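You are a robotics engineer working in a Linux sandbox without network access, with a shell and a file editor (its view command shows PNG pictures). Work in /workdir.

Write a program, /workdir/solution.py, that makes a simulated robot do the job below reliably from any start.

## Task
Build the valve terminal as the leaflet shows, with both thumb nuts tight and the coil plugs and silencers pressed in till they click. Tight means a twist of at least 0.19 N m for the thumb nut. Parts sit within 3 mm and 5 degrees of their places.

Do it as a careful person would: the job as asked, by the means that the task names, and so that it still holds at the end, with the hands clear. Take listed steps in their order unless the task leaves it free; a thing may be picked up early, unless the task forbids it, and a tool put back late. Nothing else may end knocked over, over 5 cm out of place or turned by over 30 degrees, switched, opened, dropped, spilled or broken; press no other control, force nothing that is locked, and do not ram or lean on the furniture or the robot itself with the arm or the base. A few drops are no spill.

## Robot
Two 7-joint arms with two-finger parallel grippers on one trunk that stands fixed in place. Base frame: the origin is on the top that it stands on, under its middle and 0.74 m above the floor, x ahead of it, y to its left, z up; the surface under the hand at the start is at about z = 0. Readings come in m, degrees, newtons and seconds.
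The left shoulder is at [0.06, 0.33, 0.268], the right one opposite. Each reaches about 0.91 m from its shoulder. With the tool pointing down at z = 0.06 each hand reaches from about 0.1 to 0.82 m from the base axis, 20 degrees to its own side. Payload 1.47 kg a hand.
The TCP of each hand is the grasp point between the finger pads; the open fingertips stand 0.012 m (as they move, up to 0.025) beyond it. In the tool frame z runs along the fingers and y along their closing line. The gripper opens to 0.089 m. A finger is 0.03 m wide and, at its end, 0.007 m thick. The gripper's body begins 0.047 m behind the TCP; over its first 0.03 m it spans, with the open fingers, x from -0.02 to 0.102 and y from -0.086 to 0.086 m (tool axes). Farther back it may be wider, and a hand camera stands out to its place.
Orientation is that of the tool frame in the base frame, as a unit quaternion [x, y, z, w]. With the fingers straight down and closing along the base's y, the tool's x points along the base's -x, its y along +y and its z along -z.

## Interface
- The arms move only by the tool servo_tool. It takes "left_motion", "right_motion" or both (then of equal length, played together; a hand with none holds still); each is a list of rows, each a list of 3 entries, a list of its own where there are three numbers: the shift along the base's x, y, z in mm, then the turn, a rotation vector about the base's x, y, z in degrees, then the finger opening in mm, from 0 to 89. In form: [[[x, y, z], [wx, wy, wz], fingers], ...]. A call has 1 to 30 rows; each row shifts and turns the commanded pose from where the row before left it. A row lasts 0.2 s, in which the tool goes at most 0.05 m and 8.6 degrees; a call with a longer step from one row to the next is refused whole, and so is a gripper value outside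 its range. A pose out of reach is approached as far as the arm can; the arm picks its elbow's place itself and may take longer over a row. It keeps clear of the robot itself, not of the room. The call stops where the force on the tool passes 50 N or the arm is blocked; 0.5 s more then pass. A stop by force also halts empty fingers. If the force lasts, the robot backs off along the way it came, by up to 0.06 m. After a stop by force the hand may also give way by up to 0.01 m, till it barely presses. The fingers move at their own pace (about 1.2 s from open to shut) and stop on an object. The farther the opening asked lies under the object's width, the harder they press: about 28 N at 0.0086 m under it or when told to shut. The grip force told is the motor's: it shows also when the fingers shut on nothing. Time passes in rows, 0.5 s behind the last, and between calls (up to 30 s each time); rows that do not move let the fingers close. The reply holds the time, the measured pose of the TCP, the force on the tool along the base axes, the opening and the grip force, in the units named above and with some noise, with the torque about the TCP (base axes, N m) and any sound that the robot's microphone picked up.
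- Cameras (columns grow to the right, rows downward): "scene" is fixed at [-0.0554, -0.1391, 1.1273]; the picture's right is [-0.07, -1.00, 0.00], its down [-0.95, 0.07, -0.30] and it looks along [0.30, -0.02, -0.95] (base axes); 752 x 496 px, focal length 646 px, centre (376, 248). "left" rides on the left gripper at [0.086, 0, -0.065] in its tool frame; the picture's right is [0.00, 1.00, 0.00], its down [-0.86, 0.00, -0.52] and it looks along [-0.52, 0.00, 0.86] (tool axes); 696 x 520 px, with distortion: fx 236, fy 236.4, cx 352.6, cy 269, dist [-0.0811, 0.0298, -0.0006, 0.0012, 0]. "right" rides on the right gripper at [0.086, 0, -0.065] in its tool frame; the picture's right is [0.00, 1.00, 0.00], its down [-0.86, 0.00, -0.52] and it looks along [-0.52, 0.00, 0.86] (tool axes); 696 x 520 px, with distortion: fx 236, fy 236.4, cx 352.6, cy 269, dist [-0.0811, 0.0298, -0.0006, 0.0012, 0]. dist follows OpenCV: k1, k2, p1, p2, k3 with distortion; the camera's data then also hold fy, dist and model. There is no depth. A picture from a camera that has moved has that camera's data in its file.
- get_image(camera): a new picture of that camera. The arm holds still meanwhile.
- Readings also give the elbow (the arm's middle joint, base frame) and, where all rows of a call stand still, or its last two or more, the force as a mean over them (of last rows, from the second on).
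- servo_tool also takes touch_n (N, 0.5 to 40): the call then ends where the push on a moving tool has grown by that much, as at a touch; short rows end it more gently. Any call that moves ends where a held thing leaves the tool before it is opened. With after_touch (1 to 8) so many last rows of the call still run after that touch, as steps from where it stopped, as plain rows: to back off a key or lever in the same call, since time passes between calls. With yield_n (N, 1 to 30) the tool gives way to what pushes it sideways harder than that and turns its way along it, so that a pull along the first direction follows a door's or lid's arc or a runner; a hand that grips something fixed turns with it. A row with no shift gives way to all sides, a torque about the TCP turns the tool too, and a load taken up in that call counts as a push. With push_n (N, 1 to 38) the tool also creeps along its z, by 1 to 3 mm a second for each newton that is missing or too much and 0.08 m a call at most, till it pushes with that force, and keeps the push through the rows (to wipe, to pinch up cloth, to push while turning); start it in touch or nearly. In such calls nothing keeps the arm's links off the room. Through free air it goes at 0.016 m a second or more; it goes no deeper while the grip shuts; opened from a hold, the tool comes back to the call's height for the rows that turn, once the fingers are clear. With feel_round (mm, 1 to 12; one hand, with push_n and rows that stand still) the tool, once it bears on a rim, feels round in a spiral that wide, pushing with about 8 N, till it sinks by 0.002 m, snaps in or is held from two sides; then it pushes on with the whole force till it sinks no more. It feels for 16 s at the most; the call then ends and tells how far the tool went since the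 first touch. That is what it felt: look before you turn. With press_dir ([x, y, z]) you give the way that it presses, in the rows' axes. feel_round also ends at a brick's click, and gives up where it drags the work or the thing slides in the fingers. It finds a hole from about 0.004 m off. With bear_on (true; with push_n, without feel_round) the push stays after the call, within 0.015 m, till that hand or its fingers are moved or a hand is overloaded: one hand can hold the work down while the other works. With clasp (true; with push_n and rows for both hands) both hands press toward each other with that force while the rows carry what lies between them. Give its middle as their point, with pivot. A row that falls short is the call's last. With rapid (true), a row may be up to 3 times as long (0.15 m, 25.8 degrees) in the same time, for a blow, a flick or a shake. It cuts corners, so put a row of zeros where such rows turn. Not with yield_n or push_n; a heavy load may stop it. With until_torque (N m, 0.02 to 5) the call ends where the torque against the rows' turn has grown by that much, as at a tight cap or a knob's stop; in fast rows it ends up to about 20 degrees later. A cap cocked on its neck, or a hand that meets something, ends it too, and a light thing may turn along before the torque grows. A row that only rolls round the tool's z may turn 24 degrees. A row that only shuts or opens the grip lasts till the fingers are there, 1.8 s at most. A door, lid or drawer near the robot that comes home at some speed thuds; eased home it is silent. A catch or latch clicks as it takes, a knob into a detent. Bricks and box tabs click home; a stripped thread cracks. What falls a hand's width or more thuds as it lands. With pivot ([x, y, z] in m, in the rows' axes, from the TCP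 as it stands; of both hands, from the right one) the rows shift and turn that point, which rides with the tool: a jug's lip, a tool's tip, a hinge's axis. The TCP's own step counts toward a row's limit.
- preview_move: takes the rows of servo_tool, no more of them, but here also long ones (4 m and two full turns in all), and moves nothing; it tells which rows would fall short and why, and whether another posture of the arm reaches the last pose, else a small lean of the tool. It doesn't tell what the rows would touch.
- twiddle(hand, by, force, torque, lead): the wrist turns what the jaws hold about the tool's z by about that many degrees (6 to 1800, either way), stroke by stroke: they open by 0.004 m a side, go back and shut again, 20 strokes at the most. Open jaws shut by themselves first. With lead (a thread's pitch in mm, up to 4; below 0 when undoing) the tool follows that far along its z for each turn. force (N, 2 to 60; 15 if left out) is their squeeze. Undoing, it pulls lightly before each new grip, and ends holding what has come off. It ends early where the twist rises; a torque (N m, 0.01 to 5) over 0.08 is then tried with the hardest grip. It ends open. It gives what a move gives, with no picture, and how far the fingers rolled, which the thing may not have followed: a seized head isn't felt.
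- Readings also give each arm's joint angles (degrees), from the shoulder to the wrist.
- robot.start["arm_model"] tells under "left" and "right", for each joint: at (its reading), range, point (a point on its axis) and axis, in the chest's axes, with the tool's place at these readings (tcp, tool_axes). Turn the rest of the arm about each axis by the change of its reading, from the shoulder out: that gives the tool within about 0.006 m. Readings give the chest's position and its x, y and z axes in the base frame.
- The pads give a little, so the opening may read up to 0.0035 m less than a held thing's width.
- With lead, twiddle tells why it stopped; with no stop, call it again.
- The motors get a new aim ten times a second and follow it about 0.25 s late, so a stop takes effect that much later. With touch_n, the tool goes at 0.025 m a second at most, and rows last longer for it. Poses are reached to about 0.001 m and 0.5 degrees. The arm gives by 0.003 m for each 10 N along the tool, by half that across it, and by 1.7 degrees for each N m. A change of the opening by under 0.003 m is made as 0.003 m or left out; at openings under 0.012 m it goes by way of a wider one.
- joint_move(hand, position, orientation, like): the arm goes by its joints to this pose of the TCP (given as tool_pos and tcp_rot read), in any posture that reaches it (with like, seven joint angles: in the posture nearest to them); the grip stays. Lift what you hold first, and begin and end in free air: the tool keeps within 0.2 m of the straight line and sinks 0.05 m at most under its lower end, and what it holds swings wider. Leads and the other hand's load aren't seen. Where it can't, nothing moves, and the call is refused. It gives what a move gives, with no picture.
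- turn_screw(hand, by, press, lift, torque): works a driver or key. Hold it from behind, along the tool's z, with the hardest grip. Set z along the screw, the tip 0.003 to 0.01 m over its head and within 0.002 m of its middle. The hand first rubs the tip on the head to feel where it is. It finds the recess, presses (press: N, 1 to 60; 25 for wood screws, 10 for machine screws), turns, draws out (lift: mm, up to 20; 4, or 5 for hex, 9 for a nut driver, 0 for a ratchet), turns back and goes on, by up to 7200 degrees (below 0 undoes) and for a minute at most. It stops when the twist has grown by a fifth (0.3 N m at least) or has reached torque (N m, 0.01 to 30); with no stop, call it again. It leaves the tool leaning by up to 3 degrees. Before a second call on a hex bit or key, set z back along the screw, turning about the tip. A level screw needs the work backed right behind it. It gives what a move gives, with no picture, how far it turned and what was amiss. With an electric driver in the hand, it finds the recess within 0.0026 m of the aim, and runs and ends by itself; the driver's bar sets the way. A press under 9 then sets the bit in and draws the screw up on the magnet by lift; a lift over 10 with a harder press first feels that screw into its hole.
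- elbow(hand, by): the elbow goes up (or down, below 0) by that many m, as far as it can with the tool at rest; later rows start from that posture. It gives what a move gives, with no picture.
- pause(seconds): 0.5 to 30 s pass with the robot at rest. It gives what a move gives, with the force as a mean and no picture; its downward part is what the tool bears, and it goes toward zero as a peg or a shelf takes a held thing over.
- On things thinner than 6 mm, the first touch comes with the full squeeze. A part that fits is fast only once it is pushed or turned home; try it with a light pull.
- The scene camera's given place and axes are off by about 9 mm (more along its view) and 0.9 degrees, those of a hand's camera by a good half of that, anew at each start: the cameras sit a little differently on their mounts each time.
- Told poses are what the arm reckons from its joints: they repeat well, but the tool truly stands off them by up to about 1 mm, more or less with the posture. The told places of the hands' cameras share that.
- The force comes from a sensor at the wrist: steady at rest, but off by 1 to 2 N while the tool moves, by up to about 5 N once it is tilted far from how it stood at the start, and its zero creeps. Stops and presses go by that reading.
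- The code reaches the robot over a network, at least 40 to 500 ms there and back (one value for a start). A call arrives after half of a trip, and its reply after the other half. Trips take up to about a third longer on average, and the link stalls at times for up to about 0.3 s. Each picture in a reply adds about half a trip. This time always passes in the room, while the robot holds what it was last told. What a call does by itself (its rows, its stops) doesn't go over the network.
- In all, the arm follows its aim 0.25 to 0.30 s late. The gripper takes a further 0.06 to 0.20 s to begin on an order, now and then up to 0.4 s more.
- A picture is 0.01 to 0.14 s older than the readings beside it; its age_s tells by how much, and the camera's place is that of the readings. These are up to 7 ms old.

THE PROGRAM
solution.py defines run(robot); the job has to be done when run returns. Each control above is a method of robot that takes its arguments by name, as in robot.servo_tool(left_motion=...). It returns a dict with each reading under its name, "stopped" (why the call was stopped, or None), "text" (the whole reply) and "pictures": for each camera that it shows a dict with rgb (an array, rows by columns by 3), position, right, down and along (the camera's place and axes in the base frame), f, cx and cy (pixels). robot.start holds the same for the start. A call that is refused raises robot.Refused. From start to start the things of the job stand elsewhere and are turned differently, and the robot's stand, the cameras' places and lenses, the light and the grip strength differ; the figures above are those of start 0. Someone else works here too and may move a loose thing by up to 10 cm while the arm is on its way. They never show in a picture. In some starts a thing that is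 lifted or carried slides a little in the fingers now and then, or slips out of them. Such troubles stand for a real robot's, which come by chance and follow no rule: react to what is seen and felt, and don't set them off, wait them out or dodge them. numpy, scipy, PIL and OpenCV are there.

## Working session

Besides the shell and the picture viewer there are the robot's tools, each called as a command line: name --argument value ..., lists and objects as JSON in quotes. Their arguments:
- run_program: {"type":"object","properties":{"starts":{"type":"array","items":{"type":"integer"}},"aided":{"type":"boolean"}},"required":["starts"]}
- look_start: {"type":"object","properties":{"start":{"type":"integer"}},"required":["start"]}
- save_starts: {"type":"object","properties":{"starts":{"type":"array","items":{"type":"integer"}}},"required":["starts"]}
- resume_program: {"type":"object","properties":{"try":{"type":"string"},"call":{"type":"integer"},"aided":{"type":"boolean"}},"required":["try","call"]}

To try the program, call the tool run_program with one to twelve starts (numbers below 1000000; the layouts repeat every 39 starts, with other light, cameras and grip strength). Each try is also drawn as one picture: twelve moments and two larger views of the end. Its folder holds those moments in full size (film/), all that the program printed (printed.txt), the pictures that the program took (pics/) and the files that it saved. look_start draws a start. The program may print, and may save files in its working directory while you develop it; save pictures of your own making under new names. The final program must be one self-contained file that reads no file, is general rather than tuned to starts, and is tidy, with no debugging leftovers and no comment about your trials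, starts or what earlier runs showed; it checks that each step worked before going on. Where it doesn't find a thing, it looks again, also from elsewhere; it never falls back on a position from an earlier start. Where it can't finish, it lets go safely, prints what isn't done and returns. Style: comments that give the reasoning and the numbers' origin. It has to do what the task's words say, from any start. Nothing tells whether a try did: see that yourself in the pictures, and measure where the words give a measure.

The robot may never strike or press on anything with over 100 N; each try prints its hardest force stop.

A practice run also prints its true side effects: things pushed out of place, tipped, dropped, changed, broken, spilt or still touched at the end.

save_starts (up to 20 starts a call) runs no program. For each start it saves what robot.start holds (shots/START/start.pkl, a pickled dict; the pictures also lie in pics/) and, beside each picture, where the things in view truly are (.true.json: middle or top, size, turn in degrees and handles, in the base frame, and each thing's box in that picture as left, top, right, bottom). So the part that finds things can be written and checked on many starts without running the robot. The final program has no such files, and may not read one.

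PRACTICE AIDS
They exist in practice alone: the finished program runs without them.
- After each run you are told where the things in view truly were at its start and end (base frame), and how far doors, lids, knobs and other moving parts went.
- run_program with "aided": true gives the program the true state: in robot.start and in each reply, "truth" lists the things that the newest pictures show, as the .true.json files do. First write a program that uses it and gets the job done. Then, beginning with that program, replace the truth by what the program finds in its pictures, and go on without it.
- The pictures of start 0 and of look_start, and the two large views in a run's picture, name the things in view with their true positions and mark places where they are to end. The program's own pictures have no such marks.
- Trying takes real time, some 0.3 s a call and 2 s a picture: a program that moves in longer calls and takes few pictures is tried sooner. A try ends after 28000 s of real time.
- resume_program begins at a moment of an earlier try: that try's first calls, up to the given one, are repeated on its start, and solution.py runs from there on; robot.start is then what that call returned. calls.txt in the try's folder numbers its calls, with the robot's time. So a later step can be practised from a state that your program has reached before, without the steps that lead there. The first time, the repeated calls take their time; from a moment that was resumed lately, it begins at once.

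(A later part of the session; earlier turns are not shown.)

run_program --starts '[408,409,410,411,412,413,414,416,418,419,421,422]'

```text
start 408: the program ran to its end; ended at 1845 s after 856 calls; force stops 0; side effects: none; picture: runs/042_start408/film.png
truly, at the start (base frame, m): solenoid valve middle [0.227, 0.327, 0.03], turned 9.0 degrees; solenoid valve middle [0.241, 0.513, 0.03], turned 25.0 degrees; solenoid valve middle [0.371, 0.316, 0.03], turned -7.0 degrees; solenoid valve middle [0.362, 0.565, 0.03], turned -91.0 degrees; blanking block middle [0.274, 0.409, 0.015], turned -21.0 degrees; clamp bar middle [0.21, 0.15, 0.005], turned -89.0 degrees; thumb nut middle [0.521, -0.184, 0.009], turned -86.0 degrees; thumb nut middle [0.367, -0.299, 0.009], turned 16.0 degrees; silencer middle [0.357, -0.189, 0.008], turned 9.0 degrees; silencer middle [0.304, -0.105, 0.008], turned -149.0 degrees; coil plug middle [0.357, 0.114, 0.009], turned 89.0 degrees; coil plug middle [0.073, -0.068, 0.009], turned -147.0 degrees; coil plug middle [0.211, -0.192, 0.009], turned -25.0 degrees; coil plug middle [0.108, 0.131, 0.009], turned 82.0 degrees; leaflet middle [0.548, 0.254, 0.133], turned -75.0 degrees; silencer holder middle [0.395, -0.12, 0.009], turned -90.0 degrees
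truly, at the end (base frame, m): solenoid valve middle [0.3, 0.17, 0.06], turned -90.0 degrees; solenoid valve middle [0.3, 0.098, 0.059], turned -90.0 degrees; solenoid valve middle [0.3, 0.242, 0.06], turned -90.0 degrees; solenoid valve middle [0.3, 0.206, 0.06], turned -90.0 degrees; blanking block middle [0.3, 0.134, 0.045], turned 90.0 degrees; clamp bar middle [0.289, 0.171, 0.065], turned -90.0 degrees; thumb nut middle [0.288, 0.292, 0.078], turned -30.0 degrees; thumb nut middle [0.288, 0.048, 0.078], turned -119.0 degrees; silencer middle [0.318, 0.015, 0.057], turned -117.0 degrees; silencer middle [0.318, 0.325, 0.057], turned 93.0 degrees; coil plug middle [0.316, 0.242, 0.096], turned 1.0 degrees; coil plug middle [0.316, 0.098, 0.095], turned -90.0 degrees; coil plug middle [0.316, 0.206, 0.095], turned 0.0 degrees; coil plug middle [0.316, 0.17, 0.095], turned -1.0 degrees; sensor carton middle [0.245, -0.8, 0.009], turned -6.0 degrees
fitting the blue valve in station 5: the arm was stopped on its way
fitting the blue valve in station 5: the hand did not get through (stopped in row 4 (right hand): the held thing left the tool)
real 2714 cpu 232 sim 1845 calls 856 pics 163 fitted 14

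start 409: the program ran to its end; ended at 2466 s after 1057 calls; force stops 1, the hardest at 50 N; side effects: none; picture: runs/042_start409/film.png
truly, at the start (base frame, m): solenoid valve middle [0.402, 0.07, 0.03], turned 118.0 degrees; solenoid valve middle [0.223, 0.47, 0.03], turned 118.0 degrees; solenoid valve middle [0.419, 0.411, 0.03], turned 132.0 degrees; solenoid valve middle [0.324, 0.284, 0.03], turned -82.0 degrees; blanking block middle [0.438, 0.299, 0.015], turned -150.0 degrees; clamp bar middle [0.181, 0.092, 0.005], turned -89.0 degrees; thumb nut middle [0.254, -0.299, 0.009], turned -171.0 degrees; thumb nut middle [0.045, -0.149, 0.009], turned 39.0 degrees; silencer middle [-0.001, -0.081, 0.008], turned -128.0 degrees; silencer middle [0.398, -0.044, 0.008], turned -104.0 degrees; coil plug middle [0.134, -0.065, 0.009], turned -67.0 degrees; coil plug middle [0.332, -0.133, 0.009], turned 120.0 degrees; coil plug middle [0.142, -0.116, 0.009], turned -19.0 degrees; coil plug middle [0.307, -0.3, 0.009], turned 173.0 degrees; leaflet middle [0.552, 0.006, 0.133], turned -88.0 degrees; silencer holder middle [0.395, -0.22, 0.009], turned -90.0 degrees
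truly, at the end (base frame, m): solenoid valve middle [0.3, 0.07, 0.06], turned -90.0 degrees; solenoid valve middle [0.3, -0.002, 0.059], turned -90.0 degrees; solenoid valve middle [0.3, 0.142, 0.06], turned -90.0 degrees; solenoid valve middle [0.3, 0.106, 0.06], turned -90.0 degrees; blanking block middle [0.3, 0.034, 0.045], turned 91.0 degrees; clamp bar middle [0.289, 0.07, 0.065], turned -90.0 degrees; thumb nut middle [0.288, 0.192, 0.078], turned -47.0 degrees; thumb nut middle [0.288, -0.052, 0.078], turned 140.0 degrees; silencer middle [0.318, -0.085, 0.057], turned -118.0 degrees; silencer middle [0.318, 0.225, 0.057], turned 175.0 degrees; coil plug middle [0.316, 0.07, 0.096], turned 179.0 degrees; coil plug middle [0.316, 0.106, 0.096], turned 0.0 degrees; coil plug middle [0.316, 0.142, 0.096], turned 180.0 degrees; coil plug middle [0.316, -0.002, 0.095], turned 179.0 degrees
fitting the right thumb nut: the thumb nut is not between the fingers
fitting the right thumb nut: the arm was stopped on its way
fitting the right thumb nut: the hand did not get through (out of reach)
fitting the right thumb nut: the thumb nut does not sit well in the fingers
fitting the coil plug in station 2: the coil plug slipped
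fitting the left silencer: the arm was stopped on its way
fitting the right silencer: the hand did not get through (stopped in row 1 (right hand): the held thing left the tool)
fitting the right silencer: the hand did not get through (stopped in row 3 (right hand): the held thing left the tool)
real 3327 cpu 353 sim 2465 calls 1057 pics 194 fitted 14

start 410: the program ran to its end; ended at 1891 s after 794 calls; force stops 0; side effects: none; picture: runs/042_start410/film.png
truly, at the start (base frame, m): solenoid valve middle [0.269, 0.394, 0.03], turned -79.0 degrees; solenoid valve middle [0.297, 0.499, 0.03], turned 52.0 degrees; solenoid valve middle [0.466, 0.419, 0.03], turned 18.0 degrees; solenoid valve middle [0.351, 0.285, 0.03], turned 94.0 degrees; blanking block middle [0.207, 0.239, 0.015], turned -39.0 degrees; clamp bar middle [0.074, -0.122, 0.005], turned 172.0 degrees; thumb nut middle [0.37, -0.067, 0.009], turned 6.0 degrees; thumb nut middle [0.363, -0.141, 0.009], turned -9.0 degrees; silencer middle [0.245, -0.225, 0.008], turned 112.0 degrees; silencer middle [0.344, -0.207, 0.008], turned 62.0 degrees; coil plug middle [0.184, 0.168, 0.009], turned 68.0 degrees; coil plug middle [0.149, -0.253, 0.009], turned -68.0 degrees; coil plug middle [0.23, 0.064, 0.009], turned -160.0 degrees; coil plug middle [0.102, -0.205, 0.009], turned 102.0 degrees; leaflet middle [0.54, 0.074, 0.133], turned -87.0 degrees; silencer holder middle [0.395, -0.22, 0.009], turned -90.0 degrees
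truly, at the end (base frame, m): solenoid valve middle [0.3, 0.07, 0.06], turned -90.0 degrees; solenoid valve middle [0.3, -0.002, 0.059], turned -90.0 degrees; solenoid valve middle [0.3, 0.142, 0.06], turned -91.0 degrees; solenoid valve middle [0.3, 0.106, 0.06], turned -90.0 degrees; blanking block middle [0.3, 0.034, 0.045], turned 90.0 degrees; clamp bar middle [0.289, 0.07, 0.065], turned 90.0 degrees; thumb nut middle [0.288, 0.192, 0.078], turned 93.0 degrees; thumb nut middle [0.288, -0.052, 0.078], turned 177.0 degrees; silencer middle [0.318, 0.225, 0.057], turned -26.0 degrees; silencer middle [0.318, -0.085, 0.057], turned -18.0 degrees; coil plug middle [0.316, 0.106, 0.096], turned 180.0 degrees; coil plug middle [0.316, -0.002, 0.095], turned 0.0 degrees; coil plug middle [0.316, 0.142, 0.096], turned 180.0 degrees; coil plug middle [0.316, 0.07, 0.095], turned -180.0 degrees
fitting the clamp bar: the clamp bar is not between the fingers
fitting the coil plug in station 1: the coil plug lies otherwise than it seemed
real 2692 cpu 239 sim 1891 calls 794 pics 145 fitted 14

start 411: the program ran to its end; ended at 1864 s after 784 calls; force stops 0; side effects: none; picture: runs/042_start411/film.png
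truly, at the start (base frame, m): solenoid valve middle [0.196, 0.595, 0.03], turned 116.0 degrees; solenoid valve middle [0.048, 0.225, 0.03], turned 134.0 degrees; solenoid valve middle [0.426, 0.512, 0.03], turned 124.0 degrees; solenoid valve middle [0.384, 0.168, 0.03], turned -103.0 degrees; blanking block middle [0.399, 0.235, 0.015], turned 68.0 degrees; clamp bar middle [0.089, -0.101, 0.005], turned 169.0 degrees; thumb nut middle [0.449, -0.18, 0.009], turned 167.0 degrees; thumb nut middle [0.136, -0.198, 0.009], turned -67.0 degrees; silencer middle [0.371, -0.286, 0.008], turned -145.0 degrees; silencer middle [0.282, -0.173, 0.008], turned -116.0 degrees; coil plug middle [0.151, 0.05, 0.009], turned -54.0 degrees; coil plug middle [0.08, -0.193, 0.009], turned -52.0 degrees; coil plug middle [0.221, -0.233, 0.009], turned -172.0 degrees; coil plug middle [0.456, -0.134, 0.009], turned 110.0 degrees; silencer holder middle [0.395, -0.12, 0.009], turned -90.0 degrees; leaflet middle [0.56, 0.174, 0.133], turned -89.0 degrees
truly, at the end (base frame, m): solenoid valve middle [0.3, 0.17, 0.06], turned -90.0 degrees; solenoid valve middle [0.3, 0.098, 0.059], turned -90.0 degrees; solenoid valve middle [0.3, 0.242, 0.06], turned -90.0 degrees; solenoid valve middle [0.3, 0.206, 0.06], turned -90.0 degrees; blanking block middle [0.3, 0.134, 0.045], turned 90.0 degrees; clamp bar middle [0.289, 0.17, 0.065], turned 90.0 degrees; thumb nut middle [0.288, 0.292, 0.078], turned -172.0 degrees; thumb nut middle [0.288, 0.048, 0.078], turned -13.0 degrees; silencer middle [0.318, 0.325, 0.057], turned 98.0 degrees; silencer middle [0.318, 0.015, 0.057], turned -160.0 degrees; coil plug middle [0.316, 0.206, 0.096], turned -92.0 degrees; coil plug middle [0.316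, 0.098, 0.095], turned 180.0 degrees; coil plug middle [0.316, 0.17, 0.095], turned -91.0 degrees; coil plug middle [0.316, 0.242, 0.096], turned 0.0 degrees; sensor carton middle [0.245, -0.8, 0.009], turned -6.0 degrees
fitting the blue valve in station 5: the hand did not get through (stopped in row 3 (right hand): the force on the tool changed by as much as was asked)
real 2702 cpu 202 sim 1864 calls 784 pics 142 fitted 14

start 412: the program ran to its end; ended at 1485 s after 678 calls; force stops 0; side effects: none; picture: runs/042_start412/film.png
truly, at the start (base frame, m): solenoid valve middle [0.372, 0.128, 0.03], turned -39.0 degrees; solenoid valve middle [0.305, 0.318, 0.03], turned 157.0 degrees; solenoid valve middle [0.495, 0.32, 0.03], turned -123.0 degrees; solenoid valve middle [0.217, 0.366, 0.03], turned -130.0 degrees; blanking block middle [0.384, 0.436, 0.015], turned 66.0 degrees; clamp bar middle [0.157, 0.209, 0.005], turned 88.0 degrees; thumb nut middle [0.381, -0.002, 0.009], turned 168.0 degrees; thumb nut middle [0.156, -0.009, 0.009], turned -56.0 degrees; silencer middle [0.346, -0.412, 0.008], turned -42.0 degrees; silencer middle [0.324, -0.313, 0.008], turned -123.0 degrees; coil plug middle [0.466, -0.234, 0.009], turned 51.0 degrees; coil plug middle [0.088, -0.104, 0.009], turned 40.0 degrees; coil plug middle [0.403, -0.235, 0.009], turned 11.0 degrees; coil plug middle [0.264, -0.355, 0.009], turned 12.0 degrees; silencer holder middle [0.395, -0.32, 0.009], turned -90.0 degrees; leaflet middle [0.575, 0.02, 0.133], turned -90.0 degrees
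truly, at the end (base frame, m): solenoid valve middle [0.3, -0.03, 0.06], turned -90.0 degrees; solenoid valve middle [0.3, 0.006, 0.06], turned -90.0 degrees; solenoid valve middle [0.3, 0.042, 0.06], turned -90.0 degrees; solenoid valve middle [0.3, -0.102, 0.059], turned -90.0 degrees; blanking block middle [0.3, -0.066, 0.045], turned -90.0 degrees; clamp bar middle [0.288, -0.03, 0.065], turned 90.0 degrees; thumb nut middle [0.288, 0.092, 0.078], turned -102.0 degrees; thumb nut middle [0.288, -0.152, 0.078], turned 129.0 degrees; silencer middle [0.318, 0.125, 0.057], turned -7.0 degrees; silencer middle [0.318, -0.185, 0.057], turned -16.0 degrees; coil plug middle [0.316, -0.102, 0.095], turned 1.0 degrees; coil plug middle [0.316, 0.042, 0.096], turned 180.0 degrees; coil plug middle [0.316, -0.03, 0.095], turned 1.0 degrees; coil plug middle [0.316, 0.006, 0.096], turned -1.0 degrees
real 2281 cpu 177 sim 1485 calls 678 pics 129 fitted 14

start 413: the program ran to its end; ended at 1838 s after 822 calls; force stops 0; side effects: none; picture: runs/042_start413/film.png
truly, at the start (base frame, m): solenoid valve middle [0.316, 0.239, 0.03], turned -72.0 degrees; solenoid valve middle [0.484, 0.244, 0.03], turned -71.0 degrees; solenoid valve middle [0.39, 0.02, 0.03], turned -49.0 degrees; solenoid valve middle [0.413, 0.156, 0.03], turned -147.0 degrees; blanking block middle [0.298, 0.185, 0.015], turned -87.0 degrees; clamp bar middle [0.147, -0.022, 0.005], turned -114.0 degrees; thumb nut middle [0.353, -0.215, 0.009], turned -74.0 degrees; thumb nut middle [0.505, -0.369, 0.009], turned -13.0 degrees; silencer middle [0.333, -0.411, 0.008], turned -112.0 degrees; silencer middle [0.257, -0.262, 0.008], turned 99.0 degrees; coil plug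 middle [0.24, -0.5, 0.009], turned 79.0 degrees; coil plug middle [0.122, -0.227, 0.009], turned -1.0 degrees; coil plug middle [0.386, -0.166, 0.009], turned 135.0 degrees; coil plug middle [0.27, -0.33, 0.009], turned -24.0 degrees; leaflet middle [0.564, -0.11, 0.133], turned -81.0 degrees; silencer holder middle [0.395, -0.32, 0.009], turned -90.0 degrees
truly, at the end (base frame, m): solenoid valve middle [0.3, -0.03, 0.06], turned -90.0 degrees; solenoid valve middle [0.3, 0.006, 0.06], turned -90.0 degrees; solenoid valve middle [0.3, 0.042, 0.06], turned -90.0 degrees; solenoid valve middle [0.3, -0.102, 0.059], turned -90.0 degrees; blanking block middle [0.3, -0.066, 0.045], turned -90.0 degrees; clamp bar middle [0.288, -0.031, 0.065], turned 90.0 degrees; thumb nut middle [0.288, -0.152, 0.078], turned 90.0 degrees; thumb nut middle [0.288, 0.092, 0.078], turned -165.0 degrees; silencer middle [0.318, 0.125, 0.057], turned 11.0 degrees; silencer middle [0.318, -0.185, 0.057], turned -17.0 degrees; coil plug middle [0.316, -0.03, 0.095], turned -2.0 degrees; coil plug middle [0.316, 0.042, 0.096], turned 179.0 degrees; coil plug middle [0.316, -0.102, 0.095], turned 0.0 degrees; coil plug middle [0.316, 0.006, 0.096], turned 180.0 degrees
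fitting the blanking block in station 4: the hand did not get through (stopped in row 2 (right hand): the force on the tool changed by as much as was asked)
fitting the right thumb nut: the arm was stopped on its way
pressing in the coil plug in station 5: the coil plug is not seen on its place
real 2601 cpu 187 sim 1838 calls 822 pics 160 fitted 14

start 414: the program ran to its end; ended at 1740 s after 734 calls; force stops 0; side effects: none; picture: runs/042_start414/film.png
truly, at the start (base frame, m): solenoid valve middle [0.196, 0.156, 0.03], turned 141.0 degrees; solenoid valve middle [0.233, -0.004, 0.03], turned -127.0 degrees; solenoid valve middle [0.357, 0.167, 0.03], turned -109.0 degrees; solenoid valve middle [0.152, -0.128, 0.03], turned 5.0 degrees; blanking block middle [0.133, 0.018, 0.015], turned -8.0 degrees; clamp bar middle [0.4, -0.091, 0.005], turned 91.0 degrees; thumb nut middle [0.359, -0.233, 0.009], turned -9.0 degrees; thumb nut middle [0.27, -0.456, 0.009], turned 131.0 degrees; silencer middle [0.469, -0.525, 0.008], turned -73.0 degrees; silencer middle [0.4, -0.621, 0.008], turned -64.0 degrees; coil plug middle [0.182, -0.441, 0.009], turned 128.0 degrees; coil plug middle [0.189, -0.206, 0.009], turned 65.0 degrees; coil plug middle [0.104, -0.526, 0.009], turned 22.0 degrees; coil plug middle [0.231, -0.589, 0.009], turned -100.0 degrees; leaflet middle [0.55, -0.236, 0.133], turned -95.0 degrees
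truly, at the end (base frame, m): solenoid valve middle [0.3, -0.23, 0.06], turned -90.0 degrees; solenoid valve middle [0.3, -0.302, 0.06], turned -90.0 degrees; solenoid valve middle [0.3, -0.158, 0.06], turned -90.0 degrees; solenoid valve middle [0.3, -0.194, 0.06], turned -90.0 degrees; blanking block middle [0.3, -0.266, 0.045], turned -90.0 degrees; clamp bar middle [0.289, -0.229, 0.065], turned 90.0 degrees; thumb nut middle [0.288, -0.352, 0.078], turned -179.0 degrees; thumb nut middle [0.288, -0.108, 0.078], turned 175.0 degrees; silencer middle [0.318, -0.075, 0.057], turned 125.0 degrees; silencer middle [0.318, -0.385, 0.057], turned -38.0 degrees; coil plug middle [0.316, -0.302, 0.095], turned 0.0 degrees; coil plug middle [0.316, -0.23, 0.095], turned 0.0 degrees; coil plug middle [0.316, -0.194, 0.096], turned -1.0 degrees; coil plug middle [0.316, -0.158, 0.096], turned 90.0 degrees
fitting the right silencer: the silencer is not between the fingers
real 2494 cpu 177 sim 1740 calls 734 pics 139 fitted 14

start 416: the program ran to its end; ended at 1686 s after 759 calls; force stops 0; side effects: none; picture: runs/042_start416/film.png
truly, at the start (base frame, m): solenoid valve middle [0.213, 0.369, 0.03], turned -79.0 degrees; solenoid valve middle [0.318, 0.395, 0.03], turned -160.0 degrees; solenoid valve middle [0.494, 0.476, 0.03], turned 69.0 degrees; solenoid valve middle [0.382, 0.292, 0.03], turned 88.0 degrees; blanking block middle [0.171, 0.216, 0.015], turned -40.0 degrees; clamp bar middle [0.221, 0.026, 0.005], turned -92.0 degrees; thumb nut middle [0.378, 0.151, 0.009], turned 158.0 degrees; thumb nut middle [0.293, -0.17, 0.009], turned 143.0 degrees; silencer middle [0.494, -0.264, 0.008], turned -55.0 degrees; silencer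 middle [0.477, -0.175, 0.008], turned 136.0 degrees; coil plug middle [0.176, 0.147, 0.009], turned -131.0 degrees; coil plug middle [0.386, -0.124, 0.009], turned -91.0 degrees; coil plug middle [0.224, -0.423, 0.009], turned -111.0 degrees; coil plug middle [0.142, -0.241, 0.009], turned 54.0 degrees; silencer holder middle [0.395, -0.22, 0.009], turned -90.0 degrees; leaflet middle [0.534, 0.07, 0.133], turned -90.0 degrees
truly, at the end (base frame, m): solenoid valve middle [0.3, 0.07, 0.06], turned -90.0 degrees; solenoid valve middle [0.3, -0.002, 0.06], turned -90.0 degrees; solenoid valve middle [0.3, 0.142, 0.06], turned -91.0 degrees; solenoid valve middle [0.3, 0.106, 0.06], turned -90.0 degrees; blanking block middle [0.3, 0.034, 0.045], turned 90.0 degrees; clamp bar middle [0.289, 0.071, 0.065], turned -90.0 degrees; thumb nut middle [0.288, 0.192, 0.078], turned -83.0 degrees; thumb nut middle [0.288, -0.052, 0.078], turned -27.0 degrees; silencer middle [0.318, 0.225, 0.057], turned -27.0 degrees; silencer middle [0.318, -0.085, 0.057], turned -79.0 degrees; coil plug middle [0.316, 0.07, 0.095], turned -179.0 degrees; coil plug middle [0.316, 0.142, 0.096], turned 179.0 degrees; coil plug middle [0.316, -0.002, 0.095], turned -177.0 degrees; coil plug middle [0.316, 0.106, 0.095], turned -92.0 degrees
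real 2455 cpu 193 sim 1686 calls 759 pics 139 fitted 14

start 418: the program ran to its end; ended at 1709 s after 793 calls; force stops 0; side effects: none; picture: runs/042_start418/film.png
truly, at the start (base frame, m): solenoid valve middle [0.438, 0.234, 0.03], turned 122.0 degrees; solenoid valve middle [0.293, 0.399, 0.03], turned -21.0 degrees; solenoid valve middle [0.217, 0.328, 0.03], turned -95.0 degrees; blanking block middle [0.379, 0.453, 0.015], turned 58.0 degrees; clamp bar middle [0.188, 0.145, 0.005], turned -85.0 degrees; thumb nut middle [0.068, -0.098, 0.009], turned -128.0 degrees; thumb nut middle [0.331, -0.291, 0.009], turned 152.0 degrees; silencer middle [0.429, 0.169, 0.008], turned 44.0 degrees; silencer middle [0.36, -0.047, 0.009], turned 13.0 degrees; coil plug middle [0.247, -0.114, 0.009], turned -52.0 degrees; coil plug middle [0.288, -0.359, 0.009], turned -136.0 degrees; coil plug middle [0.45, -0.102, 0.009], turned 54.0 degrees; coil plug middle [0.123, -0.026, 0.009], turned -170.0 degrees; leaflet middle [0.581, 0.102, 0.133], turned -90.0 degrees; silencer holder middle [0.395, -0.17, 0.009], turned -90.0 degrees
truly, at the end (base frame, m): solenoid valve middle [0.3, 0.12, 0.06], turned -90.0 degrees; solenoid valve middle [0.3, 0.156, 0.06], turned -90.0 degrees; solenoid valve middle [0.3, 0.192, 0.06], turned -90.0 degrees; solenoid valve middle [0.3, 0.048, 0.059], turned -90.0 degrees; blanking block middle [0.3, 0.084, 0.045], turned -90.0 degrees; clamp bar middle [0.288, 0.12, 0.065], turned -90.0 degrees; thumb nut middle [0.288, -0.002, 0.078], turned 29.0 degrees; thumb nut middle [0.288, 0.242, 0.078], turned 153.0 degrees; silencer middle [0.318, 0.275, 0.057], turned 115.0 degrees; silencer middle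 [0.318, -0.035, 0.057], turned 18.0 degrees; coil plug middle [0.316, 0.192, 0.096], turned 2.0 degrees; coil plug middle [0.316, 0.048, 0.095], turned -3.0 degrees; coil plug middle [0.316, 0.156, 0.096], turned -90.0 degrees; coil plug middle [0.316, 0.12, 0.095], turned 0.0 degrees
fitting the left thumb nut: the hand did not get through (stopped in row 3 (right hand): the held thing left the tool)
fitting the right silencer: the arm was stopped on its way
real 2507 cpu 211 sim 1708 calls 793 pics 156 fitted 14

start 419: the program ran to its end; ended at 2114 s after 962 calls; force stops 0; side effects: none; picture: runs/042_start419/film.png
truly, at the start (base frame, m): solenoid valve middle [0.329, 0.085, 0.03], turned 97.0 degrees; solenoid valve middle [0.184, 0.236, 0.03], turned 55.0 degrees; solenoid valve middle [0.337, 0.019, 0.03], turned -155.0 degrees; solenoid valve middle [0.128, 0.139, 0.03], turned -116.0 degrees; blanking block middle [0.269, 0.173, 0.015], turned 25.0 degrees; clamp bar middle [0.115, -0.48, 0.005], turned 15.0 degrees; thumb nut middle [0.355, -0.256, 0.009], turned -124.0 degrees; thumb nut middle [0.225, -0.403, 0.009], turned -98.0 degrees; silencer middle [0.492, -0.479, 0.008], turned -8.0 degrees; silencer middle [0.427, -0.646, 0.008], turned 67.0 degrees; coil plug middle [0.35, -0.676, 0.009], turned 163.0 degrees; coil plug middle [0.145, -0.38, 0.009], turned 110.0 degrees; coil plug middle [0.092, -0.223, 0.009], turned 159.0 degrees; coil plug middle [0.195, -0.624, 0.009], turned -144.0 degrees; leaflet middle [0.565, -0.177, 0.133], turned -102.0 degrees
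truly, at the end (base frame, m): solenoid valve middle [0.3, -0.158, 0.06], turned -90.0 degrees; solenoid valve middle [0.3, -0.302, 0.059], turned -90.0 degrees; solenoid valve middle [0.3, -0.23, 0.06], turned -90.0 degrees; solenoid valve middle [0.3, -0.194, 0.06], turned -90.0 degrees; blanking block middle [0.3, -0.266, 0.045], turned -90.0 degrees; clamp bar middle [0.289, -0.231, 0.065], turned -90.0 degrees; thumb nut middle [0.288, -0.108, 0.078], turned 149.0 degrees; thumb nut middle [0.288, -0.352, 0.078], turned 75.0 degrees; silencer middle [0.318, -0.385, 0.057], turned -106.0 degrees; silencer middle [0.318, -0.075, 0.057], turned 135.0 degrees; coil plug middle [0.316, -0.158, 0.096], turned 90.0 degrees; coil plug middle [0.316, -0.23, 0.095], turned 0.0 degrees; coil plug middle [0.316, -0.302, 0.095], turned -1.0 degrees; coil plug middle [0.316, -0.194, 0.096], turned 0.0 degrees
fitting the clamp bar: the clamp bar is not between the fingers
fitting the right thumb nut: the hand did not get through (stopped in row 4 (right hand): the held thing left the tool)
fitting the coil plug in station 3: the hand did not get through (out of reach)
real 2985 cpu 297 sim 2114 calls 962 pics 179 fitted 14

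start 421: the program ran to its end; ended at 1795 s after 752 calls; force stops 0; side effects: none; picture: runs/042_start421/film.png
truly, at the start (base frame, m): solenoid valve middle [0.157, 0.09, 0.03], turned -132.0 degrees; solenoid valve middle [0.36, 0.179, 0.03], turned 87.0 degrees; solenoid valve middle [0.142, -0.065, 0.03], turned -137.0 degrees; solenoid valve middle [0.404, -0.036, 0.03], turned 163.0 degrees; blanking block middle [0.388, 0.263, 0.015], turned -167.0 degrees; clamp bar middle [0.227, -0.082, 0.005], turned -85.0 degrees; thumb nut middle [0.251, -0.514, 0.009], turned 64.0 degrees; thumb nut middle [0.462, -0.564, 0.009], turned 8.0 degrees; silencer middle [0.235, -0.419, 0.008], turned -152.0 degrees; silencer middle [0.411, -0.184, 0.008], turned 117.0 degrees; coil plug middle [0.157, -0.232, 0.009], turned 77.0 degrees; coil plug middle [0.355, -0.521, 0.009], turned -3.0 degrees; coil plug middle [0.329, -0.415, 0.009], turned 70.0 degrees; coil plug middle [0.098, -0.417, 0.009], turned 77.0 degrees; leaflet middle [0.583, -0.135, 0.133], turned -80.0 degrees
truly, at the end (base frame, m): solenoid valve middle [0.3, -0.058, 0.06], turned -90.0 degrees; solenoid valve middle [0.3, -0.202, 0.06], turned -90.0 degrees; solenoid valve middle [0.3, -0.13, 0.06], turned -90.0 degrees; solenoid valve middle [0.3, -0.094, 0.06], turned -90.0 degrees; blanking block middle [0.3, -0.166, 0.045], turned 90.0 degrees; clamp bar middle [0.289, -0.131, 0.065], turned 90.0 degrees; thumb nut middle [0.288, -0.252, 0.078], turned -143.0 degrees; thumb nut middle [0.288, -0.008, 0.078], turned -145.0 degrees; silencer middle [0.318, -0.285, 0.057], turned 3.0 degrees; silencer middle [0.318, 0.025, 0.057], turned 13.0 degrees;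 coil plug middle [0.316, -0.13, 0.095], turned 0.0 degrees; coil plug middle [0.316, -0.094, 0.096], turned 1.0 degrees; coil plug middle [0.316, -0.058, 0.096], turned -179.0 degrees; coil plug middle [0.316, -0.202, 0.095], turned 91.0 degrees
fitting the coil plug in station 5: the arm was stopped on its way
real 2558 cpu 185 sim 1795 calls 752 pics 139 fitted 14

start 422: the program ran to its end; ended at 1941 s after 856 calls; force stops 0; side effects: none; picture: runs/042_start422/film.png
truly, at the start (base frame, m): solenoid valve middle [0.365, 0.222, 0.03], turned -167.0 degrees; solenoid valve middle [0.379, 0.539, 0.03], turned 139.0 degrees; solenoid valve middle [0.173, 0.411, 0.03], turned -7.0 degrees; solenoid valve middle [0.356, 0.459, 0.03], turned 21.0 degrees; blanking block middle [0.156, 0.499, 0.015], turned 161.0 degrees; clamp bar middle [0.225, 0.223, 0.005], turned -92.0 degrees; thumb nut middle [0.209, -0.274, 0.009], turned 53.0 degrees; thumb nut middle [0.269, -0.246, 0.009], turned -31.0 degrees; silencer middle [0.362, 0.021, 0.008], turned 134.0 degrees; silencer middle [0.283, -0.126, 0.008], turned 49.0 degrees; coil plug middle [0.132, -0.173, 0.009], turned 131.0 degrees; coil plug middle [0.193, 0.018, 0.009], turned -94.0 degrees; coil plug middle [0.559, -0.104, 0.009], turned 146.0 degrees; coil plug middle [0.157, 0.019, 0.009], turned -89.0 degrees; leaflet middle [0.524, 0.174, 0.133], turned -85.0 degrees; silencer holder middle [0.395, -0.12, 0.009], turned -90.0 degrees
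truly, at the end (base frame, m): solenoid valve middle [0.3, 0.242, 0.06], turned -90.0 degrees; solenoid valve middle [0.3, 0.206, 0.06], turned -90.0 degrees; solenoid valve middle [0.3, 0.17, 0.06], turned -90.0 degrees; solenoid valve middle [0.3, 0.098, 0.059], turned -90.0 degrees; blanking block middle [0.3, 0.135, 0.045], turned 90.0 degrees; clamp bar middle [0.289, 0.171, 0.065], turned -90.0 degrees; thumb nut middle [0.288, 0.048, 0.078], turned 82.0 degrees; thumb nut middle [0.288, 0.292, 0.078], turned -100.0 degrees; silencer middle [0.318, 0.325, 0.057], turned 95.0 degrees; silencer middle [0.316, 0.279, 0.038], turned -177.0 degrees; coil plug middle [0.316, 0.098, 0.095], turned 90.0 degrees; coil plug middle [0.316, 0.242, 0.096], turned 0.0 degrees; coil plug middle [0.316, 0.17, 0.095], turned 1.0 degrees; coil plug middle [0.316, 0.206, 0.096], turned 0.0 degrees; sensor carton middle [0.245, -0.8, 0.009], turned -6.0 degrees
pressing in the left silencer: the silencer is not seen on its place
fitting the right silencer: there is no way to get the silencer to its place
fitting the right silencer: there is no way to get the silencer to its place
fitting the right silencer: there is no way to get the silencer to its place
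fitting the right silencer: there is no way to get the silencer to its place
fitting the right silencer: there is no way to get the silencer to its place
fitting the right silencer: there is no way to get the silencer to its place
fitting the right silencer: there is no way to get the silencer to its place
Stopped: fitting the right silencer does not succeed. Not done: fitting the right silencer, pressing in the right silencer.
real 2934 cpu 295 sim 1941 calls 856 pics 170 fitted 13
```

```bash
cd /workdir; L=runs/042_start422/log.txt; n=$(grep -n "PICK silencer" $L | head -1 | cut -d: -f1); awk -v n=$n 'NR>=n && NR<=n+150' $L | grep -v "^  #.*joint" | cut -c1-215 | sed 's/T \[[^]]*\] q \[[^]]*\]//' | head -120
```

```text
PICK silencer [ 283. -126.    8.] left fits cost 3 2 13 real 2525
  #693 1614s servo l  [118.2 661.8 403.6] F [-1.3 -0.6  0.2] w 34.4  dR   {'head pan, tilt': [19.2, 63.4]} 
  #698 PIC 128_l by look_again
   obs 15 things 0.3s  +silen(283,-127,8|139,93 s1.1 t2.6)
  #699 1625s servo l  [ 296.9 -111.   105. ] F [-2.3  1.3  0.5] w 34.4  dR   {'head pan, tilt': [19.2, 63.4]} 
  #700 1627s servo l {'touch_n': 8} [ 297.  -111.2   54.8] F [-2.3  1.1  0.8] w 34.4  dR   {'head pan, tilt': [19.2, 63.4]} 
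  #701 1629s servo l {'touch_n': 8} [ 297.1 -110.9   29.9] F [-2.3  1.2  0.7] w 34.4  dR   {'head pan, tilt': [19.2, 63.4]} 
  #702 PIC 129_l by pick
   low 0.71 [ 0.45 -0.18  0.04] truth []
  #703 1631s servo l  [ 296.9 -110.8   29.5] F [-2.2  1.2  0.8] w 15.3  dR   {'head pan, tilt': [19.2, 63.4]} 
   hold vs plan [ 0.56  0.   -0.08  0.   -0.07 -0.  ]
  #704 1632s servo l  [ 296.9 -111.4   54.5] F [-2.5  1.2  0.2] w 15.3  dR   {'head pan, tilt': [19.2, 63.4]} 
  #705 1634s servo l  [ 297.2 -110.5  104.5] F [-2.3  1.2  0.4] w 15.3  dR   {'head pan, tilt': [19.2, 63.4]} 
  #706 PIC 130_l by pick
   check 0.52 far 0.31
  #710 PIC 131_l by aim
   check 0.66 far 0.26
   measure 0.66 [-0.33 -1.22 -0.79  0.    0.   -0.  ] truth []
   manifold [ 0.73 -0.96 -0.07 -0.05 -0.08  0.01]
  #711 1643s servo l {'touch_n': 8} [313.7 344.7 102.4] F [-2.3 -1.5 -1. ] w 15.3  dR   {'head pan, tilt': [19.2, 63.4]} 
  #712 1644s servo l {'touch_n': 8} [313.6 345.1  97.8] F [-2.2 -1.5 -0.8] w 15.3  dR   {'head pan, tilt': [19.2, 63.4]} 
  #713 PIC 132_l by aim
   check 0.66 far 0.42
   measure 0.66 [-0.05 -0.04 -0.11  0.    0.   -0.  ] truth []
   manifold [ 0.62 -1.43 -0.14 -0.06 -0.   -0.03]
  #714 1645s servo l {'touch_n': 8} [313.8 344.6  92.5] F [-2.2 -1.5 -1. ] w 14.8  dR   {'head pan, tilt': [19.2, 63.4]} 
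  #715 1647s servo l {'touch_n': 5} [314.  344.9  90.3] F [-2.1 -1.3 -0.1] w 15.3  dR [0.  0.1 0. ] stopped in row 4 (left hand): the force on the tool changed by
  #716 1664s servo l {'push_n': 8, 'feel_round': 3} [315.1 345.3  87.7] F [-6.1 -0.4  8.5] w 15.3  dR [-0.3  0.2 -1. ]  {'the left tool went since the first touch
  #717 1665s servo l  [315.5 345.6  87.7] F [-2.4 -1.3 -0.3] w 15.3  dR [-0.1 -0.2 -0.4]  {'head pan, tilt': [19.2, 63.4]} 
  #718 1667s servo l  [315.6 345.6  87.7] F [-2.4 -1.3 -0.2] w 15.3  dR [-0.1 -0.2 -0.4]  {'head pan, tilt': [19.2, 63.4]} 
SEAT left silencer False from [ 0.23  0.06 16.3   0.07  0.2  -0.07] to [ 2.03  1.06 11.5  -0.09 -0.24 -0.43]
  #719 1668s servo l  [314.9 345.3  98.7] F [-2.2 -1.5 -1.1] w 15.3  dR [-0.1 -0.2 -0.4]  {'head pan, tilt': [19.2, 63.4]} 
  #720 1669s servo l {'touch_n': 8} [313.1 344.3  98.5] F [-2.2 -1.5 -1.1] w 15.3  dR [ 0.2  0.3 -0.5]  {'head pan, tilt': [19.2, 63.4]} 
  #721 PIC 133_l by aim
   check 0.42 far 0.47
   measure 0.42 [ 0.11  0.29  0.27  0.   -0.   -0.  ] truth []
   manifold [ 0.75 -1.28  0.05 -0.02  0.01 -0.04]
  #722 1670s servo l {'touch_n': 8} [312.9 344.3  94.1] F [-2.2 -1.5 -0.8] w 15.3  dR [ 0.1  0.4 -0.1]  {'head pan, tilt': [19.2, 63.4]} 
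  #723 1672s servo l {'touch_n': 5} [313.6 344.1  87.9] F [-2.1 -1.5 -0.2] w 15.3  dR [ 0.1  0.3 -0. ] stopped in row 5 (left hand): the force on the tool changed
  #724 1681s servo l {'push_n': 8, 'feel_round': 3} [311.8 339.3  74.1] F [-2.5 -1.8 -0.2] w 15.3  dR [-1.2  0.5 -1.4] stopped in row 3 (left hand): it sank and b
  #725 1682s servo l  [311.9 339.2  74.1] F [-2.4 -1.6 -0.5] w 15.3  dR [-1.2  0.5 -1.4]  {'head pan, tilt': [19.2, 63.4]} 
  #726 1683s servo l  [311.9 339.2  74.1] F [-2.4 -1.6 -0.4] w 15.3  dR [-1.2  0.5 -1.4]  {'head pan, tilt': [19.2, 63.4]} 
SEAT left silencer True from [-0.51 -0.4  17.42  0.04  0.38 -0.05] to [-1.51 -5.5  -2.58 -1.22  0.45 -1.39]
  #727 1685s servo l  [311.9 339.2  74.1] F [-2.1 -1.5 -0.7] w 20.9  dR [-1.2  0.5 -1.4]  {'head pan, tilt': [19.2, 63.4]} 
  #728 1687s servo l {'touch_n': 15} [312.  339.1  98.8] F [-2.2 -1.3 -0.9] w 20.9  dR [-1.2  0.5 -1.4]  {'head pan, tilt': [19.2, 63.4]} 
  #729 1688s servo l {'touch_n': 10} [311.8 339.2 124.1] F [-2.2 -1.5 -0.8] w 20.9  dR [-1.2  0.5 -1.4]  {'head pan, tilt': [19.2, 63.4]} 
DONE fitting the left silencer 1688s
  #730 1690s servo l  [311.9 339.3 124.1] F [-2.4 -1.4 -0.8] w 0.0  dR   {'head pan, tilt': [19.2, 63.4]} 
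  #732 PIC 134_l by come_over
   manifold [ 0.42  0.15 -0.4   0.02 -0.   -0.01]
  #733 1693s servo l {'touch_n': 8} [318.2 324.7 131.7] F [-1.3 -0.8  0.2] w 0.0  dR   {'head pan, tilt': [19.2, 63.4]} 
  #734 1695s servo l {'touch_n': 6} [318.4 324.6 117.3] F [-1.  -0.7  0.6] w 0.0  dR [-0.2  0.2  0.1]  {'head pan, tilt': [19.2, 63.4]} 
  #735 1697s servo l {'touch_n': 3} [318.2 324.9  98.3] F [-1.1 -0.8  0.3] w 0.0  dR [-0.2  0.2  0.1]  {'head pan, tilt': [19.2, 63.4]} 
LOSE left silencer b 0.42 []
SAY pressing in the left silencer: the silencer is not seen on its place
  #736 1699s servo l {'touch_n': 15} [318.1 325.  124.1] F [-1.1 -0.9  0.3] w 0.0  dR [-0.2  0.1  0.1]  {'head pan, tilt': [19.2, 63.4]} 
  #737 1700s servo l {'touch_n': 10} [318.  325.  123.9] F [-1.2 -0.9  0. ] w 0.0  dR [-0.2  0.1  0.1]  {'head pan, tilt': [19.2, 63.4]} 
  #738 PIC 135_l by recover
   obs 14 things 0.2s -silen(317,325,57|-90,0 sinf t0.0?) 
REVIEW
REVIEWED
AGAIN pressing in the left silencer 1700s
  #739 1703s servo l  [318.1 325.  123.9] F [-1.2 -0.8  0.1] w 88.3  dR   {'head pan, tilt': [19.2, 63.4]} 
  #741 PIC 136_l by visit
   obs 14 things 0.2s  
  #744 PIC 137_l by visit
   obs 14 things 0.2s  
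  #748 PIC 138_l by visit
   obs 14 things 0.2s  
STUDY silencer [317. 268.  42.] 4 views -> (array([315.5, 278.4,  38.5]), 'up', array([ 0.65,  0.75, -0.12]), 'yaw -8') 1s truth []
PICK silencer [363.  21.   8.] left fits cost 3 18 14 real 2658
  #749 1724s servo l  [330.5 276.1 141.2] F [-1.1 -0.7  0.1] w 22.4  dR   {'head pan, tilt': [19.2, 63.4]} 
  #752 PIC 139_l by look_again
   obs 15 things 0.2s  +silen(362,20,8|149,93 s1.1 t2.5)
  #753 1728s servo l  [372.9  39.2 104.7] F [-2.2  0.7  0.5] w 27.6  dR   {'head pan, tilt': [19.2, 63.4]} 
  #754 1729s servo l  [373.3  38.3 104.9] F [-2.4  0.6  0.4] w 27.6  dR   {'head pan, tilt': [19.2, 63.4]} 
  #755 1732s servo l {'touch_n': 8} [373.   38.2  54.7] F [-2.3  0.7  0.4] w 27.6  dR   {'head pan, tilt': [19.2, 63.4]} 
  #756 1734s servo l {'touch_n': 8} [373.5  38.   29.7] F [-2.4  0.6  1. ] w 27.2  dR   {'head pan, tilt': [19.2, 63.4]} 
  #757 PIC 140_l by pick
   low 0.70 [-0.13 -0.08  0.01] truth []
  #758 1736s servo l  [373.4  38.   29.7] F [-2.4  0.8  0.9] w 14.8  dR   {'head pan, tilt': [19.2, 63.4]} 
   hold vs plan [0.58 0.   0.25 0.   0.01 0.  ]
  #759 1737s servo l  [372.9  38.   53.9] F [-2.4  0.5  0.1] w 14.8  dR   {'head pan, tilt': [19.2, 63.4]} 
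  #760 1739s servo l  [372.9  38.1 104.4] F [-2.3  0.6  0. ] w 14.8  dR   {'head pan, tilt': [19.2, 63.4]} 
  #761 PIC 141_l by pick
   check 0.77 far 0.28
  #765 PIC 142_l by aim
   check 0.70 far 0.31
   measure 0.70 [-0.17 -0.35 -0.41  0.    0.   -0.  ] truth []
   manifold [ 0.9  -0.84 -0.07  0.01 -0.05 -0.04]
  #766 1747s servo l {'touch_n': 8} [312.5 345.6 102.3] F [-2.5 -1.6 -0.9] w 14.8  dR   {'head pan, tilt': [19.2, 63.4]} 
  #767 1748s servo l {'touch_n': 8} [313.2 344.9  98.6] F [-2.2 -1.6 -1. ] w 14.8  dR   {'head pan, tilt': [19.2, 63.4]} 
  #768 PIC 143_l by aim
   check 0.67 far 0.45
   measure 0.67 [-0.01 -1.03 -0.02  0.    0.   -0.  ] truth []
   manifold [ 0.74 -1.28  0.12 -0.04  0.   -0.02]
  #769 1750s servo l {'touch_n': 8} [314.2 345.1  94. ] F [-2.1 -1.7 -0.8] w 14.8  dR   {'head pan, tilt': [19.2, 63.4]} 
  #770 1752s servo l {'touch_n': 5} [314.2 345.6  90.8] F [-2.2 -1.4  0. ] w 14.8  dR [ 0.  -0.   0.2] stopped in row 4 (left hand): the force on the tool changed
  #771 1758s servo l {'push_n': 8, 'feel_round': 3} [311.7 345.7  77.7] F [-2.1 -1.5  1. ] w 14.8  dR [-0.8 -0.7  0.8] stopped in row 3 (left hand): it sank and b
  #772 1759s servo l  [311.7 345.7  77.8] F [-1.8 -1.9 -0.3] w 14.8  dR [-0.8 -0.8  0.7]  {'head pan, tilt': [19.2, 63.4]} 
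  #773 1760s servo l  [311.8 345.8  77.8] F [-2.  -2.  -0.1] w 14.8  dR [-0.7 -0.7  0.7]  {'head pan, tilt': [19.2, 63.4]} 
SEAT left silencer True from [ 0.52 -0.02 16.85 -0.1  -0.01  0.09] to [-1.88  0.68  0.65 -0.74 -0.72  0.7 ]
  #774 1761s servo l  [311.7 345.7  77.8] F [-2.1 -1.7 -0.7] w 21.6  dR [-0.7 -0.7  0.7]  {'head pan, tilt': [19.2, 63.4]} 
  #775 1763s servo l {'touch_n': 15} [311.5 345.7 102.4] F [-2.1 -1.7 -0.7] w 21.6  dR [-0.8 -0.8  0.8]  {'head pan, tilt': [19.2, 63.4]} 
  #776 1764s servo l {'touch_n': 10} [311.6 345.6 117.3] F [-2.  -1.6 -0.8] w 21.6  dR [-0.8 -0.8  0.8]  {'head pan, tilt': [19.2, 63.4]} 
DONE fitting the left silencer 1764s
  #777 1766s servo l  [311.7 345.7 117.4] F [-2.1 -1.6 -0.6] w 0.0  dR   {'head pan, tilt': [19.2, 63.4]} 
  #780 PIC 144_l by come_over
   manifold [ 0.51  0.18 -0.36  0.02  0.06 -0.02]
  #781 1770s servo l {'touch_n': 8} [318.4 324.6 131.2] F [-0.9 -0.7  0.4] w 0.0  dR   {'head pan, tilt': [19.2, 63.4]} 
  #782 1772s servo l {'touch_n': 6} [318.4 324.8 117.3] F [-1.  -0.8  0.3] w 0.0  dR [-0.1  0.3 -0.1]  {'head pan, tilt': [19.2, 63.4]} 
  #783 1774s servo l {'touch_n': 3} [319.3 324.7 107.8] F [-0.8 -0.8  0.8] w 0.0  dR [-0.1  0.2 -0.1] stopped in row 7 (left hand): the force on the tool changed 
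  #784 1776s servo l {'push_n': 22, 'yield_n': 2} [319.9 325.  106.5] F [-2.1 -1.1 21.8] w 0.0  dR [-0.1 -0.5 -0.1]  {'head pan, tilt': [19.2, 63.4], 'heard': 'sn
  #785 1778s servo l {'push_n': 2} [315.7 324.7 106.8] F [ 0.6 -1.3  2.7] w 0.0  dR [-0.   0.4 -0.1]  {'head pan, tilt': [19.2, 63.4]} 
  #786 1780s servo l {'touch_n': 15} [315.3 324.9 130.4] F [-1.2 -0.8 -0.1] w 0.0  dR [-0.   0.5 -0.1]  {'head pan, tilt': [19.2, 63.4]} 
  #787 1781s servo l {'touch_n': 10} [315.3 325.  130.2] F [-1.2 -0.9  0.3] w 0.0  dR [-0.   0.5 -0.1]  {'head pan, tilt': [19.2, 63.4]} 
DONE pressing in the left silencer 1781s
SAY fitting the right silencer: there is no way to get the silencer to its place
  #788 PIC 145_l by recover
   obs 15 things 0.1s  
```

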